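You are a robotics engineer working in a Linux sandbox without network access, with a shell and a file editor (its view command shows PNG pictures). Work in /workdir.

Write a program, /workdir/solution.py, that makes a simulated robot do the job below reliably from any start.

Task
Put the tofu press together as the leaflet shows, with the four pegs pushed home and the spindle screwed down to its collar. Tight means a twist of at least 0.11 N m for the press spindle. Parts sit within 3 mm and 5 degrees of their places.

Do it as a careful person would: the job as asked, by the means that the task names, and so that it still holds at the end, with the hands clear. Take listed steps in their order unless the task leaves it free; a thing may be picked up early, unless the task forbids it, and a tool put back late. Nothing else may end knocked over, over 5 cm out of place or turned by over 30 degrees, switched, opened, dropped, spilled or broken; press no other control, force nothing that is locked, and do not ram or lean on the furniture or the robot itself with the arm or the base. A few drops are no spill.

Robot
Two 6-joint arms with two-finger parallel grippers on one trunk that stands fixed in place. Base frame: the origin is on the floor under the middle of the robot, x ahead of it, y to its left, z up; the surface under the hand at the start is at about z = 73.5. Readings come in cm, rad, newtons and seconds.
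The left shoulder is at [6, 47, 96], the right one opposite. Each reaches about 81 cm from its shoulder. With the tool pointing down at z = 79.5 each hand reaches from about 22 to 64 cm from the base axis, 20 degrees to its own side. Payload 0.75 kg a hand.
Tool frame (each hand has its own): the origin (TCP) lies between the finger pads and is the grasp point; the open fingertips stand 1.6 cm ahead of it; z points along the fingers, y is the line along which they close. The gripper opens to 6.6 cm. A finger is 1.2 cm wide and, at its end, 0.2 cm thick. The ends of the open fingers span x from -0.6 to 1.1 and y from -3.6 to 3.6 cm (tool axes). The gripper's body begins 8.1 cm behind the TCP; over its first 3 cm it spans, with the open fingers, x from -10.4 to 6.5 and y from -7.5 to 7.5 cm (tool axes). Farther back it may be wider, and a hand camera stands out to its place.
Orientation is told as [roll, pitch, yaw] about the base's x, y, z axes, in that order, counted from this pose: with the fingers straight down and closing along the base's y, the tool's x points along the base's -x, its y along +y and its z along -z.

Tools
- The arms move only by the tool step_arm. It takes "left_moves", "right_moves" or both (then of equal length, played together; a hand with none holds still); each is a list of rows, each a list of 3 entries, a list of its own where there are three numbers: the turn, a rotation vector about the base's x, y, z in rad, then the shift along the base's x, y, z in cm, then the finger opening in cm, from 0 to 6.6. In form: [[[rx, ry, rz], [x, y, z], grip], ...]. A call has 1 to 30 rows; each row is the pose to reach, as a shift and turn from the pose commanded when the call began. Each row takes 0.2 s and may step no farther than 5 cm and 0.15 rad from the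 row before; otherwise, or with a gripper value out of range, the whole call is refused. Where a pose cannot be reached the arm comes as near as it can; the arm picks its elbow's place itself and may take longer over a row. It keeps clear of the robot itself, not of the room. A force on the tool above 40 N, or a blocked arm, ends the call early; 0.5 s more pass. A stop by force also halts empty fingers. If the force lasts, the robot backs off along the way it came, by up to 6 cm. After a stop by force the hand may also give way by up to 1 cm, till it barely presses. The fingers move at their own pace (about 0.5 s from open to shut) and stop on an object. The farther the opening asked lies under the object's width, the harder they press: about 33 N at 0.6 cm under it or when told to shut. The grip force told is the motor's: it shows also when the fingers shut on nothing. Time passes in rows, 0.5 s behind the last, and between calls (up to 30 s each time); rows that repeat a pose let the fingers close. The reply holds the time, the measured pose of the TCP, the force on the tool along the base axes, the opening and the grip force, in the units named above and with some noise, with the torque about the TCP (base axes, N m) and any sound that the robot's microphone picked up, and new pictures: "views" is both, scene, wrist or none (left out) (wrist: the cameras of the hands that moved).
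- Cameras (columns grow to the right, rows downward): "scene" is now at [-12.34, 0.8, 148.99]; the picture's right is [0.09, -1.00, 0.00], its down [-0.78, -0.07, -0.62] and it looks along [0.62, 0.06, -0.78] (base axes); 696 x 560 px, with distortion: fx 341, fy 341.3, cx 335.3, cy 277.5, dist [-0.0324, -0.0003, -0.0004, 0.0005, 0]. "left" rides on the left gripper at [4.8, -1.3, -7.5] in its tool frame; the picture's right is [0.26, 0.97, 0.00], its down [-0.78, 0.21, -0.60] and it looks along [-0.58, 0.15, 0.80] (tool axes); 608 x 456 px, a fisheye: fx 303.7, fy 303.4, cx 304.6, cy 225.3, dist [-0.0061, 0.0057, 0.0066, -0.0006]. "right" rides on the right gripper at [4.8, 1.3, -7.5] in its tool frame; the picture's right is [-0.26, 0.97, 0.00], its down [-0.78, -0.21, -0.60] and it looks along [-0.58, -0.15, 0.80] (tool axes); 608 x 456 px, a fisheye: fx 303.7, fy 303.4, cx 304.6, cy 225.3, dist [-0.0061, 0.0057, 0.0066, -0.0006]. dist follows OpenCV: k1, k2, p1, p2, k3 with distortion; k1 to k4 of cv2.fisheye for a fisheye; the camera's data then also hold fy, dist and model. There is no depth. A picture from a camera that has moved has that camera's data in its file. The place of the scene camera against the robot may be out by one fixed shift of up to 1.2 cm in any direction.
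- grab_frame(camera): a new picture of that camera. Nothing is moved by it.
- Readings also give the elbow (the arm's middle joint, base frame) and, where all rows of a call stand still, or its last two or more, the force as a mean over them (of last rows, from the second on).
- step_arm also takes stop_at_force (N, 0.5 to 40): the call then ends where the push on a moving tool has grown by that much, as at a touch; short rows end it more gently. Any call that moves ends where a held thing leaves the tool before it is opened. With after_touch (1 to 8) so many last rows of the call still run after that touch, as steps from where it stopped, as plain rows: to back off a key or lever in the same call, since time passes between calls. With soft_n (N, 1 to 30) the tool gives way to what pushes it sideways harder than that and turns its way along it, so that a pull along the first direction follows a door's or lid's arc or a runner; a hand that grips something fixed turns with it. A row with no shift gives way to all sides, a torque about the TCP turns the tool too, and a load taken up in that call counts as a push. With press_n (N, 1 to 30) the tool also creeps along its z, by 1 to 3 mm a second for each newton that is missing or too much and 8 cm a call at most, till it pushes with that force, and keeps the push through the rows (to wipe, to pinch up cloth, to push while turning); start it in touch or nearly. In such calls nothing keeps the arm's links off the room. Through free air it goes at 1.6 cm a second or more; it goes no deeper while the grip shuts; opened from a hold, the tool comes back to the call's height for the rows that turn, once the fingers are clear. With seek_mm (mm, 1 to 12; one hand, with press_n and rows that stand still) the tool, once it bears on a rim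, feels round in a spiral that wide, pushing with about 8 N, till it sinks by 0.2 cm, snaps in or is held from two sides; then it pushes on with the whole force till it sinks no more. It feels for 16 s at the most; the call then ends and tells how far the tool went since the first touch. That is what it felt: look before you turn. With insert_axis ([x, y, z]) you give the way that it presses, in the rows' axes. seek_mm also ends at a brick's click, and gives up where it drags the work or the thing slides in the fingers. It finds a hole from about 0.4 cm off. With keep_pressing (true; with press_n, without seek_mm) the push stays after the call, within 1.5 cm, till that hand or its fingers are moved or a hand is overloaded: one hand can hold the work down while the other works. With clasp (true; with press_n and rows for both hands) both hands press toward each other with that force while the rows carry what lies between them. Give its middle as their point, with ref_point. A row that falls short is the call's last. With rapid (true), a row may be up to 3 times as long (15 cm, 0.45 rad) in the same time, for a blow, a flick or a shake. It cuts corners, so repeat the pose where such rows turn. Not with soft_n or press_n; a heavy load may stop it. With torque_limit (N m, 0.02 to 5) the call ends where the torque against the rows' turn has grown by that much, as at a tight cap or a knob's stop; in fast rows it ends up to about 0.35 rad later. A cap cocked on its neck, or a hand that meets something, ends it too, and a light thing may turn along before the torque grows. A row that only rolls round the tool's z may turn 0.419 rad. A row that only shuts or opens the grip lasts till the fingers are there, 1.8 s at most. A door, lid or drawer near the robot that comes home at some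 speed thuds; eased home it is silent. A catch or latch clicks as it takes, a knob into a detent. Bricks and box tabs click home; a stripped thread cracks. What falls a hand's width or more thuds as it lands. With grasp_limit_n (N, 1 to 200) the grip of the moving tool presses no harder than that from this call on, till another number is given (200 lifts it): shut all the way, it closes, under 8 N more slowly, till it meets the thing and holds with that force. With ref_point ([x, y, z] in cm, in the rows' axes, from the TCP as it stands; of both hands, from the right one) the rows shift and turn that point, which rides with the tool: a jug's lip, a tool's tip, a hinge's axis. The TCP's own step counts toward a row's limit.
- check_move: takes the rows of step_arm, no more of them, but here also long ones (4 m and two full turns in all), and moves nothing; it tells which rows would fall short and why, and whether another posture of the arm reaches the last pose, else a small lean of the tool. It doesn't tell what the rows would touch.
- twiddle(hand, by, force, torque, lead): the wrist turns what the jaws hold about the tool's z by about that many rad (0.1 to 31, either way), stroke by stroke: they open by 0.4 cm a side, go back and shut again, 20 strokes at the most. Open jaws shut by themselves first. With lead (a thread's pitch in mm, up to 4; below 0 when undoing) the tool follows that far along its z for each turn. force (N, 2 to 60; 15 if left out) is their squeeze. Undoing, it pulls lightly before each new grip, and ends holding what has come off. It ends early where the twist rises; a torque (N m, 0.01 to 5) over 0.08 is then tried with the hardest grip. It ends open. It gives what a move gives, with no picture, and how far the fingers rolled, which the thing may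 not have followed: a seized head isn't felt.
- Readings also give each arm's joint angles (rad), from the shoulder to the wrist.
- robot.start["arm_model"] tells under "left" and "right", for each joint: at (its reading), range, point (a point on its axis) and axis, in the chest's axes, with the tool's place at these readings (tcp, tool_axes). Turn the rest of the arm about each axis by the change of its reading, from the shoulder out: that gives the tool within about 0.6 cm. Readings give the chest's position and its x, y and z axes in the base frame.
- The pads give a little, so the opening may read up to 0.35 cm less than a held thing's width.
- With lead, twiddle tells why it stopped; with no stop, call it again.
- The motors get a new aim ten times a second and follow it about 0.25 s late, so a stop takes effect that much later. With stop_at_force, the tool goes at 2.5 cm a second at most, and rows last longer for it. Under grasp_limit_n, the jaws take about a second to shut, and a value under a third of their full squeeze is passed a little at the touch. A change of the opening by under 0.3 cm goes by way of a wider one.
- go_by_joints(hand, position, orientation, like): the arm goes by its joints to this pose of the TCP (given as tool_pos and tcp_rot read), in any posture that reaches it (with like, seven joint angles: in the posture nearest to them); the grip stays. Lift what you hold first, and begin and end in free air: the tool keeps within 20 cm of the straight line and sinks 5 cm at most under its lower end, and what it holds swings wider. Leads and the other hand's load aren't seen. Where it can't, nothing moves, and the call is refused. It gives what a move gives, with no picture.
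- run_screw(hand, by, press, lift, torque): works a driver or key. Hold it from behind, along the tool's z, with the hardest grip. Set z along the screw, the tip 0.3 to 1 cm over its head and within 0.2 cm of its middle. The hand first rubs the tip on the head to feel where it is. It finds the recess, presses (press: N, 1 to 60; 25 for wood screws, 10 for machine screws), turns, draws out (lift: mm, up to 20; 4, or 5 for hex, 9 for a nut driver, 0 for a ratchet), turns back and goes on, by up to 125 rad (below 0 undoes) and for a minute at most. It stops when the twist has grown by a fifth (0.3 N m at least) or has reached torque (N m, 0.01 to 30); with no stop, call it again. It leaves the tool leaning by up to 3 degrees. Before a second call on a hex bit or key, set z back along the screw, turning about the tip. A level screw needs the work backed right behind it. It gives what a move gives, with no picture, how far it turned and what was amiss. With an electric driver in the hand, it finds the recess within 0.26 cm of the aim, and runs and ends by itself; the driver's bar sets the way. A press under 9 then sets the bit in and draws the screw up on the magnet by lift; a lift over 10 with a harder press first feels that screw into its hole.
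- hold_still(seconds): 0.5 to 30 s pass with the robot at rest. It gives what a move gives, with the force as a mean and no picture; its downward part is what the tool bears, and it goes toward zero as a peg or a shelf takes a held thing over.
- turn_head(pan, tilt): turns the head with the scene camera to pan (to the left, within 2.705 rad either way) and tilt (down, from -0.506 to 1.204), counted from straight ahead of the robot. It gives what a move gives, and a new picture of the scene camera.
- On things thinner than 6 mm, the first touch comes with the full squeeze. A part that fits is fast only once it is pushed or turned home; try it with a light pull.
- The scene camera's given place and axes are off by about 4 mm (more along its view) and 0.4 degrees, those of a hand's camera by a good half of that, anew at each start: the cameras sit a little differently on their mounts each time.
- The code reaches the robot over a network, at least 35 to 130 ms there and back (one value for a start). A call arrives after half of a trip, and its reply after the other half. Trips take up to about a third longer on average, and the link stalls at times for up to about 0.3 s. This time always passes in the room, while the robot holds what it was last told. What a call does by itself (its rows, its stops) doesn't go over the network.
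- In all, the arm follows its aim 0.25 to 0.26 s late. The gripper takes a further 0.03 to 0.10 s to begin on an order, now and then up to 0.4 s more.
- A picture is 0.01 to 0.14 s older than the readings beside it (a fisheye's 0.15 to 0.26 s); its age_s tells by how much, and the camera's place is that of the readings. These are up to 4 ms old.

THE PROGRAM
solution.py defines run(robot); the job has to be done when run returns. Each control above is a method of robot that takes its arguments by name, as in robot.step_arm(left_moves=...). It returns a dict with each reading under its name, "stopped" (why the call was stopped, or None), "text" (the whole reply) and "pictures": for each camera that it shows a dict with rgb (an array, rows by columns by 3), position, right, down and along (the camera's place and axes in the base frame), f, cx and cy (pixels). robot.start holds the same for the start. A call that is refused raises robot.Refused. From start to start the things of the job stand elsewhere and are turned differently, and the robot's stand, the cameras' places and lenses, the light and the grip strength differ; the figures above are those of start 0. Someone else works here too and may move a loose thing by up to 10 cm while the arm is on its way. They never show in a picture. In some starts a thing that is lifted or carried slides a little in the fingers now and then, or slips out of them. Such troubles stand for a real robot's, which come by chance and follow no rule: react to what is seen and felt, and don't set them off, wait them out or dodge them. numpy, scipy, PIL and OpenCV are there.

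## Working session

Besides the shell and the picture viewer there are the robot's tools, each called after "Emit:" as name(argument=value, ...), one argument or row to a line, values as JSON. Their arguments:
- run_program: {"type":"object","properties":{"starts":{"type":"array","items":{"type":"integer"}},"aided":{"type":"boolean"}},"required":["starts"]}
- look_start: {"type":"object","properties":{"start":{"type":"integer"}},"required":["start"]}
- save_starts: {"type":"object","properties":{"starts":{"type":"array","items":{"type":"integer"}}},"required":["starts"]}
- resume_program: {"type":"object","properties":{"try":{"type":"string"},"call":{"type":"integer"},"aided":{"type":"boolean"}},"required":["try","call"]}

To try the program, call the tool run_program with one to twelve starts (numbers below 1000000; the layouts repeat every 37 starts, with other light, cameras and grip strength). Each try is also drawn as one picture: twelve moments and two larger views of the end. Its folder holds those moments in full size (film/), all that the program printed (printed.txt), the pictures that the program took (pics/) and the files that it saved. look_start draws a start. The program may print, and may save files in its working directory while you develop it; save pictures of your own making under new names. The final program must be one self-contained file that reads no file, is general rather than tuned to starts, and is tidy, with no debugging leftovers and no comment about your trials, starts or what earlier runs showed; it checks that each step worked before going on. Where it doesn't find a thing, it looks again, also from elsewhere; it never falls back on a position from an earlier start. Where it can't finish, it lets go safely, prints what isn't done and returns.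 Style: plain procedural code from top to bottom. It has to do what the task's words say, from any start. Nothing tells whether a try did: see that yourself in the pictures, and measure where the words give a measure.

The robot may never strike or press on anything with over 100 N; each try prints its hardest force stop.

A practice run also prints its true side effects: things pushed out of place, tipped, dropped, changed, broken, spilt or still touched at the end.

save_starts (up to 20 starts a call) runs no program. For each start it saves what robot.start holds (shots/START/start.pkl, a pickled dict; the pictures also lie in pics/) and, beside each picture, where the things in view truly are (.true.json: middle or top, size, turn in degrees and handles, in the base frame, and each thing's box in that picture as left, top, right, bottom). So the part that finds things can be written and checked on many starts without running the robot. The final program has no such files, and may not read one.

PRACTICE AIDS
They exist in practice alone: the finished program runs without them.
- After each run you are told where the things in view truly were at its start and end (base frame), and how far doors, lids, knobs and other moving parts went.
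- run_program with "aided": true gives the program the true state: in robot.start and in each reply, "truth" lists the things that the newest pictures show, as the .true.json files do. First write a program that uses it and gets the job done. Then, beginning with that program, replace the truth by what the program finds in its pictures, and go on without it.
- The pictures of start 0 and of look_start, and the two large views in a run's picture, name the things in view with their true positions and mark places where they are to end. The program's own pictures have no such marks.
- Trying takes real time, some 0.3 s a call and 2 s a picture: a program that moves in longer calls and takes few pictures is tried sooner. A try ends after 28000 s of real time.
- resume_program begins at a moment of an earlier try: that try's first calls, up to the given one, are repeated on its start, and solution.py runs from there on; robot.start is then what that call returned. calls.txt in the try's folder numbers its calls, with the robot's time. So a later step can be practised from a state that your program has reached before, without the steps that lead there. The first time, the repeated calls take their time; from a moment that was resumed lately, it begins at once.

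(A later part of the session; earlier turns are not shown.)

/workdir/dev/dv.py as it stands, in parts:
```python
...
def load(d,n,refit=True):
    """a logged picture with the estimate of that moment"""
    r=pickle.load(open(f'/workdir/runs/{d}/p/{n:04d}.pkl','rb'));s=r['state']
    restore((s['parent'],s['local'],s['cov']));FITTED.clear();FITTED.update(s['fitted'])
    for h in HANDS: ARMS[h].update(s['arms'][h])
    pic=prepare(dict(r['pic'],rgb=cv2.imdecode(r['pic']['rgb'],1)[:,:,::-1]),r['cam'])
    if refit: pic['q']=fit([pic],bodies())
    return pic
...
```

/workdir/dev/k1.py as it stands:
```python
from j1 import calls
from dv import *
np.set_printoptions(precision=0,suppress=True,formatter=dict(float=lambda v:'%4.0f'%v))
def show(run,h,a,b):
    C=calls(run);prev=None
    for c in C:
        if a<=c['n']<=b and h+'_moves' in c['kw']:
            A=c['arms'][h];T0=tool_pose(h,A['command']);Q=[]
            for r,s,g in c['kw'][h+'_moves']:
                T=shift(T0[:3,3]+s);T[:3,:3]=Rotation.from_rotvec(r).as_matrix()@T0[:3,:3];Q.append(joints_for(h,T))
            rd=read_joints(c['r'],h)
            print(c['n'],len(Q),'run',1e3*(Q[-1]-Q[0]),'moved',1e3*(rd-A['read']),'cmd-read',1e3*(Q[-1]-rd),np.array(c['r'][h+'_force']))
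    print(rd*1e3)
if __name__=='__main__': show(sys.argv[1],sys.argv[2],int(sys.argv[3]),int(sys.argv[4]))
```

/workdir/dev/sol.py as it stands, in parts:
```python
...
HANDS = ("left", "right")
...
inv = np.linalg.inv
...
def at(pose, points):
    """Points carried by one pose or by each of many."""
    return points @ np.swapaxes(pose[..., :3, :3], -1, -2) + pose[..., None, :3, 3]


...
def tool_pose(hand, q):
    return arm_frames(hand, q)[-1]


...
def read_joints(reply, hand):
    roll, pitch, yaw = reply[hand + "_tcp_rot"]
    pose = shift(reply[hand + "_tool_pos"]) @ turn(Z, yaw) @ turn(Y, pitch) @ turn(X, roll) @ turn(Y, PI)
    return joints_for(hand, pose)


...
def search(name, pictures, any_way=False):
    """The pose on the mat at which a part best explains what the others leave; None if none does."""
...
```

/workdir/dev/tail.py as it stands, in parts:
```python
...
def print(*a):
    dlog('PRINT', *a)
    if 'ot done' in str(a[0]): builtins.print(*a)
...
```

```bash
cd /workdir/dev; cat > k4.py <<'EOF'
from dv import *
import glob
np.set_printoptions(precision=0,suppress=True,formatter=dict(float=lambda v:'%4.1f'%v))
for f in sorted(glob.glob('/workdir/runs/010_*/exp.pkl')):
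    E=pickle.load(open(f,'rb'))
    for tag in dict.fromkeys(e[0] for e in E):
        if tag=='refused': print('refused',sum(e[0]==tag for e in E));continue
        if tag=='pre':continue
        o=''
        for h in HANDS:
            D=[]
            for e in E:
                if e[0]==tag:
                    W=tool_pose(h,e[1][h]);R=tool_pose(h,read_joints(e[2],h));p=at(inv(W),(W[:3,3]-[0,0,6])[None]);D.append(10*(at(R,p)-at(W,p))[0])
            D=np.array(D);o+=f' {h[0]} mean{D.mean(0)} sd{D.std(0)} diff{np.diff(D,axis=0).std(0)/1.41}'
        print(tag,o)
EOF
python k4.py
```

```text
V6h  l mean[-1.2 -1.8 -3.2] sd[ 0.7  0.6  1.2] diff[ 0.7  0.6  1.2] r mean[-0.2  1.3 -10.8] sd[ 0.8  0.6  0.9] diff[ 0.6  0.6  0.6]
V6i  l mean[-1.5 -1.2 -3.5] sd[ 0.5  0.7  2.5] diff[ 0.5  0.7  2.2] r mean[-0.2  1.6 -9.6] sd[ 0.7  0.7  1.9] diff[ 0.7  0.5  1.8]
inch0.01  l mean[-2.7 -1.5 -7.6] sd[ 0.2  0.0  0.1] diff[ 0.0  0.0  0.0] r mean[-1.8  3.7 -14.1] sd[ 0.4  0.1  0.3] diff[ 0.3  0.1  0.3]
inch0.03  l mean[-3.0 -2.3 -6.8] sd[ 0.4  0.2  0.5] diff[ 0.3  0.1  0.2] r mean[-2.3  3.7 -13.7] sd[ 0.6  0.2  0.6] diff[ 0.3  0.2  0.5]
inch0.08  l mean[-2.7 -3.2 -6.3] sd[ 0.6  0.3  1.1] diff[ 0.4  0.2  0.6] r mean[-2.2  3.2 -14.4] sd[ 0.3  0.5  0.7] diff[ 0.2  0.2  0.6]
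inch0.2  l mean[-4.0 -3.5 -7.2] sd[ 0.5  0.3  1.0] diff[ 0.4  0.3  0.8] r mean[-2.4  3.4 -13.4] sd[ 0.5  0.5  0.8] diff[ 0.5  0.4  0.9]
V8h  l mean[-0.8 -2.0 -5.3] sd[ 0.8  0.6  0.5] diff[ 0.8  0.6  0.5] r mean[ 0.5  1.1 -11.0] sd[ 0.4  0.8  0.6] diff[ 0.5  0.8  0.6]
V8i  l mean[-1.3 -1.2 -5.7] sd[ 0.8  0.7  2.0] diff[ 0.9  0.8  1.9] r mean[ 0.3  1.1 -10.3] sd[ 0.6  0.7  2.1] diff[ 0.7  0.7  2.2]
V9h  l mean[-1.3 -2.4 -4.8] sd[ 0.5  0.4  1.0] diff[ 0.4  0.3  1.0] r mean[ 1.0  0.3 -9.8] sd[ 0.7  0.6  0.6] diff[ 0.7  0.7  0.6]
V9i  l mean[-1.3 -1.3 -5.0] sd[ 0.6  0.8  0.9] diff[ 0.5  0.8  0.9] r mean[-0.1  1.7 -9.9] sd[ 0.8  0.7  0.9] diff[ 0.6  0.8  0.8]
V2h  l mean[-1.3 -1.3 -3.8] sd[ 0.5  0.8  1.8] diff[ 0.4  0.5  1.8] r mean[ 0.1  1.5 -9.9] sd[ 0.6  0.7  0.5] diff[ 0.6  0.7  0.5]
V2i  l mean[-1.7 -0.7 -4.5] sd[ 0.7  1.0  1.9] diff[ 0.6  0.9  1.7] r mean[ 0.0  1.6 -9.8] sd[ 0.6  0.7  0.8] diff[ 0.6  0.7  0.7]
V3h  l mean[-1.2 -1.6 -4.0] sd[ 0.7  0.6  1.5] diff[ 0.8  0.6  1.7] r mean[ 0.1  1.0 -10.2] sd[ 0.6  0.9  0.8] diff[ 0.5  0.8  0.7]
V3i  l mean[-1.2 -0.8 -3.7] sd[ 0.7  0.6  1.7] diff[ 0.7  0.7  1.7] r mean[-0.0  1.5 -10.8] sd[ 0.5  0.7  0.6] diff[ 0.5  0.6  0.5]
V0h  l mean[-0.8 -1.7 -5.1] sd[ 0.5  0.5  3.0] diff[ 0.5  0.4  3.4] r mean[ 2.2 -1.4 -9.6] sd[ 0.4  0.3  2.6] diff[ 0.4  0.4  2.3]
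V0i  l mean[-0.7 -1.6 -7.8] sd[ 0.4  0.4  0.4] diff[ 0.4  0.4  0.5] r mean[ 1.5 -0.9 -8.0] sd[ 0.4  0.4  3.2] diff[ 0.4  0.5  1.9]
V1h  l mean[-0.6 -1.3 -5.4] sd[ 0.3  0.4  0.8] diff[ 0.3  0.4  0.8] r mean[ 0.4  1.2 -9.8] sd[ 0.4  0.7  1.7] diff[ 0.3  0.6  1.7]
V1i  l mean[-0.8 -0.9 -0.3] sd[ 0.4  0.6  1.3] diff[ 0.3  0.6  1.6] r mean[-0.2  1.3 -7.7] sd[ 0.5  0.4  3.2] diff[ 0.6  0.4  3.0]
V4h  l mean[-0.2 -0.4 -7.7] sd[ 0.6  0.6  0.7] diff[ 0.7  0.7  0.8] r mean[ 3.3 -1.1 -16.4] sd[ 0.5  0.6  0.5] diff[ 0.5  0.6  0.4]
V4i  l mean[-0.4 -0.3 -7.7] sd[ 0.6  0.5  0.6] diff[ 0.7  0.5  0.6] r mean[ 2.8 -1.0 -16.1] sd[ 0.5  0.5  0.6] diff[ 0.5  0.6  0.6]
V5h  l mean[-1.2 -1.6 -4.9] sd[ 0.5  0.7  0.5] diff[ 0.5  0.5  0.5] r mean[ 0.2  1.5 -10.5] sd[ 0.5  0.5  0.6] diff[ 0.5  0.6  0.6]
V5i  l mean[-1.0 -1.0 -4.6] sd[ 0.5  0.9  0.5] diff[ 0.5  0.7  0.5] r mean[ 0.2  1.4 -10.8] sd[ 0.5  0.7  0.9] diff[ 0.5  0.6  0.8]
```

```bash
cd /workdir/dev; cat > sm.py <<'EOF'
"""compact trace of a run: one line per job"""
import re,sys,glob
for d in sys.argv[1:]:
  for f in sorted(glob.glob(f'/workdir/runs/{d}/log.txt')):
    print('==',f.split('/')[-2]);o='';last=''
    for l in open(f):
        w=l.split()
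        if len(w)<3 or not w[0].isdigit(): continue
        m=re.search(r'mis\[([^\]]*)\]',l);m=[float(x) for x in m[1].split()] if m else None
        if w[2]=='JOB': print(o);o=f"{w[0]} {' '.join(w[4:])}:"
        elif w[2]=='GRIP': o+=' G'+w[3][0]+re.search(r'tilt (\d+)',l)[1]
        elif w[2]=='PRINT': o+=' !'+' '.join(w[3:]).split(':')[-1][:40]
        elif w[2]=='REGAIN' and w[-1]=='True': o+=' R'+w[3][:3]
        elif w[2].startswith('line_up'): o+='.';last='L'
        elif w[2].startswith('push_in'): last='P'
        elif w[2].startswith('place.glide'): last='^'
        elif w[2].startswith('let_go'): last='='
        elif w[2]=='LOOK' and last:
            if m: o+=(f"{10*(m[0]**2+m[1]**2)**.5:.1f} " if last=='L' else f"{last}{m[2]:.2f} " if last!='^' else '^')
            last=''
    print(o)
EOF
python sm.py '009_start4[037]' 009_start82 009_start81
```

```text
== 009_start40

25 left upright: Gl29....1.2 ....3.1 ..1.3 P2.76 P1.45 P0.16 P0.06 =0.05 
81 right upright: Gr30....2.3 ....4.3 ....1.7 P3.46 ^....2.1 ....3.2 .2.2 P2.90 P1.70 P0.52 P0.12 =0.11 
165 beam: Gl10....0.2 P3.83 P2.31 P0.78 P0.08 =0.08 
210 upper left peg: Gr0 Gl81..0.9 P3.99 P3.81 P3.83 ^...1.5 ..1.5 .0.6 P3.97 P3.31 P1.99 P0.83 P-0.06 =-0.05 
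304 upper right peg: Gr0 Rpeg Gl67..0.7 P4.05  RuprP3.84 P3.86 P3.85 ^...2.1 ....0.3 P4.09 P3.80 P3.79 ^.0.9 ..0.9 P3.99  RuprP3.83  RbeaP3.78  Rupr^..0.9 ...0.5 P3.87  ! the left arm cannot reach Rbea..0.1 P4.01  RuprP3.60 P3.53  ! the left arm cannot reach ! the right hand missed the peg Gr50...0.4 P3.95 P3.66 P3.68 ^.1.3 P3.94 P2.80 P1.77 P0.65 P-0.05 =0.03 
554 spindle: ! no hand can grip the spindle ! no hand can grip the spindle ! no hand can grip the spindle ! no hand can grip the spindle ! no hand can grip the spindle ! no hand can grip the spindle
555 withdrawing: ! spindle, screwing the spindle down
== 009_start43

25 left upright: Gr79....3.6 ....1.4 ....1.4 P2.96 P1.82 P0.55 P0.04 =0.03 
85 right upright: Gr30..1.2 ....1.7 ....0.5 P3.48 ^...2.7 ..2.2 ....3.8 P3.69 ^....2.8 ....2.5 ....1.5 P3.71 ^..2.0 P3.70 ^..2.3 ....2.2 ....3.1 P2.93 P1.86 P0.72 P0.11 =0.12 
238 beam: Gl19..1.4 ....0.5 ..1.6 P4.18 P3.85 P3.84 P2.20 P0.37 P0.14 =0.08 
303 upper left peg: Gr0 Gl80....1.6 ..1.0 P3.99 P2.61  RuprP1.74 P0.40 P-0.05 =0.05 
371 upper right peg: Gr0 Rpeg Gl43...1.4 ...0.9 P3.97 P2.89 P1.61 P0.38  RuprP-0.03  Rpeg=0.17  Gr4P-0.10 =-0.01 
466 spindle: Gr40....0.7 P4.69 P3.35 P2.27 P2.02 =2.03 
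511 spindle: Gl30 Gl31 Gl31 Gl31 Gl31 Gl31 Gl30 Gl30 Gl30 Gl31 Gl30 Gl31 Gl31 Gl31 Rpeg Gl30 Gl31 Gl30
== 009_start47

25 left upright: Gl49..1.5 .1.7 ....4.4 P3.45 ^....1.4 .0.5 P3.66 ^...1.6 ....0.8 P2.85 P1.58 P0.44 P0.06 =0.07 
118 right upright: Gr30....5.3 ....0.9 ...0.4 P3.02 P1.97 P0.76 P0.08 =0.07 
176 beam: Gl0....0.4 P3.90 P2.91 P1.86 P0.47 P0.09 =0.08 
225 upper left peg: Gr0 Gl77..0.7 P3.80 P2.80 P1.69 P0.65 P-0.03 =0.02 
287 upper right peg: Gr0 Gl73..0.5 P4.06 P2.96 P1.76 P0.56 P0.02 =0.08 
349 spindle: ! the right hand missed the spindle ! the right hand missed the spindle Gr60....1.8 ....2.2 ....1.5 P4.72 P3.45 P2.47  RpegP2.06 =2.06 
434 upper left peg: Gl15P-0.07 =0.06 
459 spindle: Gl20 Gl20 ! the left hand missed the spindle ! the left hand missed the spindle ! the left hand missed the spindle ! the left hand missed the spindle ! the left hand missed the spindle ! the left hand missed the spindle
548 withdrawing: ! screwing the spindle down
== 009_start82

25 left slat: Gr49 Gl48...0.5 ....3.0 .0.9 P1.17 ^....2.1 ...0.9 ....0.8 P1.19 ^.2.4 .2.6 ....2.0 P0.43 P0.06 =0.04 
137 right slat: Gr19....0.7 P0.45 P0.08 =0.05 
175 far long side: Gl29..0.6 .1.6 .0.7 P0.71 ^....1.3 ....1.4 ....1.7 P0.77 ^....0.7 P0.70 ^...1.8 P0.35 P-0.02 =-0.00 
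277 near long side: Gl11 Rlid....2.7 ....0.4 ....1.1 P0.04 P0.04 =0.06 
328 left short side: Rbed Gl0...0.8 ....2.5 ....0.5 P5.22 P3.96 P2.71 P1.60 P0.61 P0.08 =0.10 
392 right short side: Gl40....0.7 .0.1 ....2.2 P5.56 P4.40 P2.89 P1.78 P0.58 P-0.01 =0.01 
457 lid: Gl20....1.0 ...1.1 ....0.7 P3.80 P2.53 P1.38 P0.13 P0.03 =0.00 
519 block: Gl30....1.3 ....0.8 P0.43 P0.04 =0.02 
564 withdrawing: !The press is put together.
== 009_start81

25 left slat: Gr10 Gl36....1.7 ...1.3 ..0.5 P0.40 P-0.00 =0.01 
88 right slat: Gr40....1.0 P0.44 P0.02 =0.02 
126 far long side: Gl39..2.2 ....0.9 ....0.8 P0.72 ^....3.7 ....0.5 P0.70 ^...1.2 ....0.4 ....0.1 P0.70 ^....3.7 ....3.6 ..4.2 P0.74 ^....1.0 ....1.8 ..1.0 P0.24 P-0.01 =-0.01 
279 near long side: Gl10....1.1 P0.37 P0.37 P0.37 P0.37 P0.36 ^....1.0 ....3.4 ....0.4 P0.73 ^.1.4 ....0.9 ....3.3 P0.72 ^...0.4 ....2.0 ....2.9 P0.75 ^....4.2 ....2.1 ....3.6 P0.74 ^ ! the near long side does not go in....2.7 ....0.6 ...2.5 P0.77 
```

```bash
cd /workdir/dev; ./lg 009_start47 130 157 "settle|LOOK|fit_part" | sed 's/bed \[[^]]*\]//'; python k1.py 009_start47 right 133 155
```

```text
 134 152.2 LOOK lr 0.2s bed:436/0.73 upright 2:131/0.66  mis[0.05 -0.22 4.63][-0.8 -0.4 0.2]
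 135 153.8 line_up.settle r n3 e[0.01 -0.18 -0.34] F[12.6,10.0,6.6] mis[0.17 -0.07 3.61][-0.5 0. -0.]
 136 155.1 line_up.settle r n3 e[-0.23 0.05 -0.09] F[3.6,3.1,3.5] mis[0.01 -0.28 3.86][-0.3 -0.4 0.]
 137 156.3 line_up.settle r n3 e[-0.17 0.03 -0.31] F[6.5,5.0,3.5] mis[0.03 -0.16 3.64][0. -0.3 0.1]
 138 157.6 line_up.settle r n3 e[-0.03 -0.11 -0.24] F[7.7,7.1,0.9] mis[0.16 -0.03 3.71][-0. -0.3 -0.3]
 141 158.4 LOOK lr 0.2s bed:419/0.74 upright 2:150/0.66  mis[0.5 -0.18 3.75][-0.2 -2.9 -0.2]
 142 160.1 line_up.settle r n3 e[-0.03 0.03 -0.3] F[-3.0,-3.3,0.1] mis[0. -0.03 3.65][0. -0.2 0.2]
 143 161.3 line_up.settle r n3 e[0.29 0.1 0.76] F[3.7,2.0,3.7] mis[-0.13 0.32 4.71][0.2 0.2 -0.1]
 144 162.5 line_up.settle r n3 e[-0.08 -0.09 -0.15] F[5.9,4.7,2.3] mis[0.08 -0.11 3.8][-0.2 0. -0.2]
 145 163.8 line_up.settle r n3 e[0.01 -0.07 0.17] F[4.1,4.0,3.1] mis[0.07 0.01 4.12][0. -0. 0.1]
 148 164.6 LOOK lr 0.2s bed:427/0.74 upright 1:8/0.75 upright 2:139/0.70  mis[0.04 -0.08 4.09][-0.1 0.1 0.3]
 149 166.2 line_up.settle r n3 e[0.11 0.03 0.11] F[4.1,2.8,2.8] mis[-0.05 0.15 4.06][0.3 0.2 -0.4]
 150 167.4 line_up.settle r n3 e[-0.06 0.04 0.07] F[3.7,2.2,3.1] mis[-0.06 -0.07 4.02][-0. 0.1 0.2]
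 151 168.6 line_up.settle r n3 e[0.05 -0.02 0.07] F[2.6,1.9,4.1] mis[-0. 0.05 4.02][0. 0.1 0.]
 154 169.7 LOOK lr 0.2s bed:426/0.73 upright 2:156/0.67  mis[0. -0.04 3.92][0. -0.1 0.1]
135 3 run [  15   29   21   13  -25  -13] moved [  -4   -5   46   12  -45  -24] cmd-read [  10  -11    4   -8  -14    3] [  13   10    7]
136 3 run [  15   29   37   13  -29  -22] moved [   8   -1   -9  -14    8   15] cmd-read [   6  -12    7   -2  -21   -6] [   4    3    4]
137 3 run [  15   29   37   13  -29  -22] moved [  -0   -1    9    1  -12   -8] cmd-read [   4  -12   -2    0  -14   -3] [   6    5    4]
138 3 run [  15   29   37   13  -29  -22] moved [  -3   -2    2   -1   -1    6] cmd-read [   5  -10   -7    2  -11   -8] [   8    7    1]
139 1 run [   0    0    0    0    0    0] moved [   0    1   -2    4    5   -3] cmd-read [   1  -21  -13   -5  -14   -0] [ -10   -8   -4]
142 3 run [  15   30   19    7  -24  -14] moved [ -12  -15   48   58  -50  -57] cmd-read [   5  -17    2   -0  -15   -1] [  -3   -3    0]
143 3 run [  15   30   35   13  -28  -23] moved [  -3   -1  -32   -4   23   15] cmd-read [   7  -21   35    5  -37  -13] [   4    2    4]
144 3 run [  15   30   19   13  -28  -23] moved [   2   -8   44    9  -28  -13] cmd-read [   7  -15   10   -1  -22   -6] [   6    5    2]
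145 3 run [  15   30   35   13  -28  -23] moved [  -0    0  -12   -5   10    1] cmd-read [   8  -14   17    2  -29   -7] [   4    4    3]
146 1 run [   0    0    0    0    0    0] moved [   0   -1    3    2    1   -3] cmd-read [   3  -24    5   -3  -28    1] [ -11   -9   -3]
149 3 run [  15   30   35   13  -28  -23] moved [   1   -0    2   -6  -13   10] cmd-read [   7  -14   15    3  -19  -12] [   4    3    3]
150 3 run [  15   30   35   13  -28  -23] moved [   0    2   -2    5    8   -8] cmd-read [   6  -13   15    0  -21   -8] [   4    2    3]
151 3 run [  15   30   35   13  -28  -23] moved [  -2    1   -1   -1   -1    1] cmd-read [   8  -13   15   -1  -21   -7] [   3    2    4]
152 1 run [   0    0    0    0    0    0] moved [   2    1    2   -3   -1    2] cmd-read [   2  -25    5   -1  -18   -4] [  -2   -2   -2]
155 3 run [  -0    6   11    5  -16   -9] moved [   0    4   20    7  -24  -17] cmd-read [   2   -9   13    2  -21   -4] [   2    2    4]
[ 717  826  939  534 1002 -939]
```

```bash
cd /workdir/dev; cat > k5.py <<'EOF'
from dv import *
import glob
np.set_printoptions(precision=0,suppress=True,formatter=dict(float=lambda v:'%5.1f'%v))
for s,tag,h in ((6,'V0h','left'),(6,'V0h','right'),(43,'V2h','left'),(80,'V4h','left')):
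    E=pickle.load(open(f'/workdir/runs/010_start{s}/exp.pkl','rb'))
    D=np.array([np.r_[1e3*(read_joints(e[2],h)-e[1][h])[[1,2,4]],10*(e[2][h+'_tool_pos'][2]-tool_pose(h,e[1][h])[2,3]),e[2][h+'_force'][::2]] for e in E if e[0]==tag])
    print(tag,h);print(D.T)
EOF
python k5.py
```

```text
V0h left
[[ 12.6  21.8  15.8  11.7  10.4  17.4  14.3  12.8  12.3   9.9  10.2  19.4  13.8  15.0  12.0  23.8]
 [ -0.1 -26.8 -10.0  -9.3  -2.8  -9.9  -8.9  -2.6 -13.4 -15.0 -19.3 -11.3 -25.8 -10.7 -26.8 -21.2]
 [  1.7  21.2  13.3   8.1   7.1  11.2  10.5   1.7  12.0  13.2  15.5  14.3  19.6  10.8  20.6  19.4]
 [ -8.2  -5.0  -7.0  -4.6  -6.1  -7.9  -6.4  -7.3  -3.8  -1.7  -0.6  -8.7  -0.6  -6.2   0.9  -8.1]
 [ 20.9  19.1  18.8  16.7   9.0  20.4  18.8  19.0  16.1  12.9  13.1  21.0  12.4  18.6  11.6  20.9]
 [  5.3   5.5   6.2   4.9   0.4   4.7   5.3   5.2   5.0   6.4   4.6   5.4   6.1   5.9   5.9   5.4]]
V0h right
[[  4.7  18.5  16.6  14.0  12.6  12.5  10.8   8.9   8.8   9.7   6.6   8.2   7.9   9.2  10.0   9.8]
 [  4.5 -12.0  -7.8   0.6   1.8  -9.5  -5.2   3.0   5.0  -0.6   4.0   8.8 -14.8  -1.9  -2.7  -8.4]
 [-11.5  -5.0  -6.2  -5.4 -12.4  -4.1 -10.3 -14.6 -13.5  -5.0 -13.5 -11.3  -4.5 -11.2  -9.1  -8.5]
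 [ -8.4 -12.4 -12.3 -13.3 -12.9  -8.6  -8.9 -10.4 -11.0  -8.7  -9.0 -11.5  -2.9  -8.3  -8.9  -6.8]
 [ 14.2  19.8  19.9  20.8  11.2  17.7  17.4  11.1  10.0  15.6  15.4   9.6  12.1  16.2  17.3  16.1]
 [  1.6   1.6  -0.1   0.5  -2.0   1.0   1.1  -0.3  -0.6   1.4   0.5  -0.5   2.8   1.8   0.9   1.8]]
V2h left
[[ 18.9  12.3  11.1   3.0   2.4  13.5   2.5   4.4   4.6  10.8   5.5   8.9   6.1  12.6  12.6  10.4]
 [-24.7  -7.4  -6.6   8.3   0.8 -14.2   7.6  -8.9   2.4  -9.8 -14.0  -5.0 -10.9 -18.6 -11.8  -5.1]
 [ 22.9   9.2   9.7   1.0   2.5  14.6  -0.7  12.9   2.9   9.7   9.4   7.3  12.9  17.2  13.3  12.9]
 [ -4.2  -5.7  -5.6  -5.5  -2.6  -4.4  -4.8  -0.9  -4.4  -4.1   0.4  -4.3  -1.2  -2.4  -4.8  -5.5]
 [-13.7 -18.8 -18.0 -17.4 -11.6 -17.8 -15.8  -6.3 -13.7 -13.9  -5.4 -16.7 -11.1 -15.0 -18.0 -17.8]
 [ -4.8  -6.9  -6.8  -6.6  -3.4  -6.3  -3.5  -0.4  -4.9  -3.6   0.4  -5.5  -1.8  -4.8  -5.9  -6.9]]
V4h left
[[ 26.6  22.4  24.3  23.6  23.3  21.5  19.4  19.6  31.9  27.2  21.7  15.8  30.1  27.1  20.3  22.5]
 [-27.7 -21.2 -18.2 -21.3 -20.4 -14.1 -13.1 -19.4 -33.9 -27.2 -19.7  -9.2 -35.1 -28.8 -15.2 -24.2]
 [ 20.3  21.4  12.4  19.1  17.7   9.8  12.5  17.5  22.5  22.0  15.2  10.6  26.6  22.0  15.4  21.0]
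 [ -7.6  -7.3  -9.0  -7.9  -7.9  -9.0  -8.1  -6.2  -8.5  -8.0  -7.2  -7.3  -7.5  -7.4  -7.8  -6.6]
 [ 21.9  22.4  20.6  19.9  21.1  21.1  21.5  20.4  21.3  21.8  21.3  20.0  20.9  22.3  21.3  21.3]
 [  5.1   5.8   5.7   4.6   5.5   5.7   4.9   5.8   5.2   5.4   5.6   5.9   5.8   6.2   4.7   6.3]]
```

```bash
cd /workdir && ls && ls src dev && wc -l src/* && cat build.py
```

```text
build.py
dev
old
pics
runs
shots
solution.py
src
start0
dev:
a.png
an1.py
b.png
ba.pkl
ba.py
ba2.pkl
ba2.py
cam.py
d2.py
d3.py
d4.py
dims.py
dv.py
err.pkl
err.py
err2.py
exp1.py
exp2.py
fing.py
fr.py
furn.py
g1.py
geo0.py
grip.py
idx.py
index.pkl
j1.py
j2.py
j3.py
j4.py
j5.py
j6.py
k1.py
k2.py
k3.py
k4.py
k5.py
lay.py
lg
lib0.py
lib1.py
o1.txt
o2.txt
s1.txt
s2.txt
sm.py
sol.py
stop1.py
stub.py
sub1.py
t1.py
t2.py
t3.py
t4.py
t5.py
tail.py
top.py
v1.py
v2.py
v3.py
v4.py
v5.py
vis0.py

src:
10_math.py
20_models.py
30_state.py
40_vision.py
45_search.py
50_plan.py
60_motion.py
65_look.py
70_task.py
  166 src/10_math.py
  161 src/20_models.py
  132 src/30_state.py
  215 src/40_vision.py
  183 src/45_search.py
  284 src/50_plan.py
  156 src/60_motion.py
  105 src/65_look.py
  391 src/70_task.py
 1793 total
import glob,sys
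src=''.join(open(f).read() for f in sorted(glob.glob('/workdir/src/*.py'))).rstrip()+'\n'
open('/workdir/dev/sol.py','w').write(src)
if len(sys.argv)>1:
    open('/workdir/solution.py','w').write(src+''.join('\n\n'+open(f'/workdir/dev/{t}.py').read() for t in sys.argv[1:] if t!='final'))
print(src.count('\n'),'lines')
```

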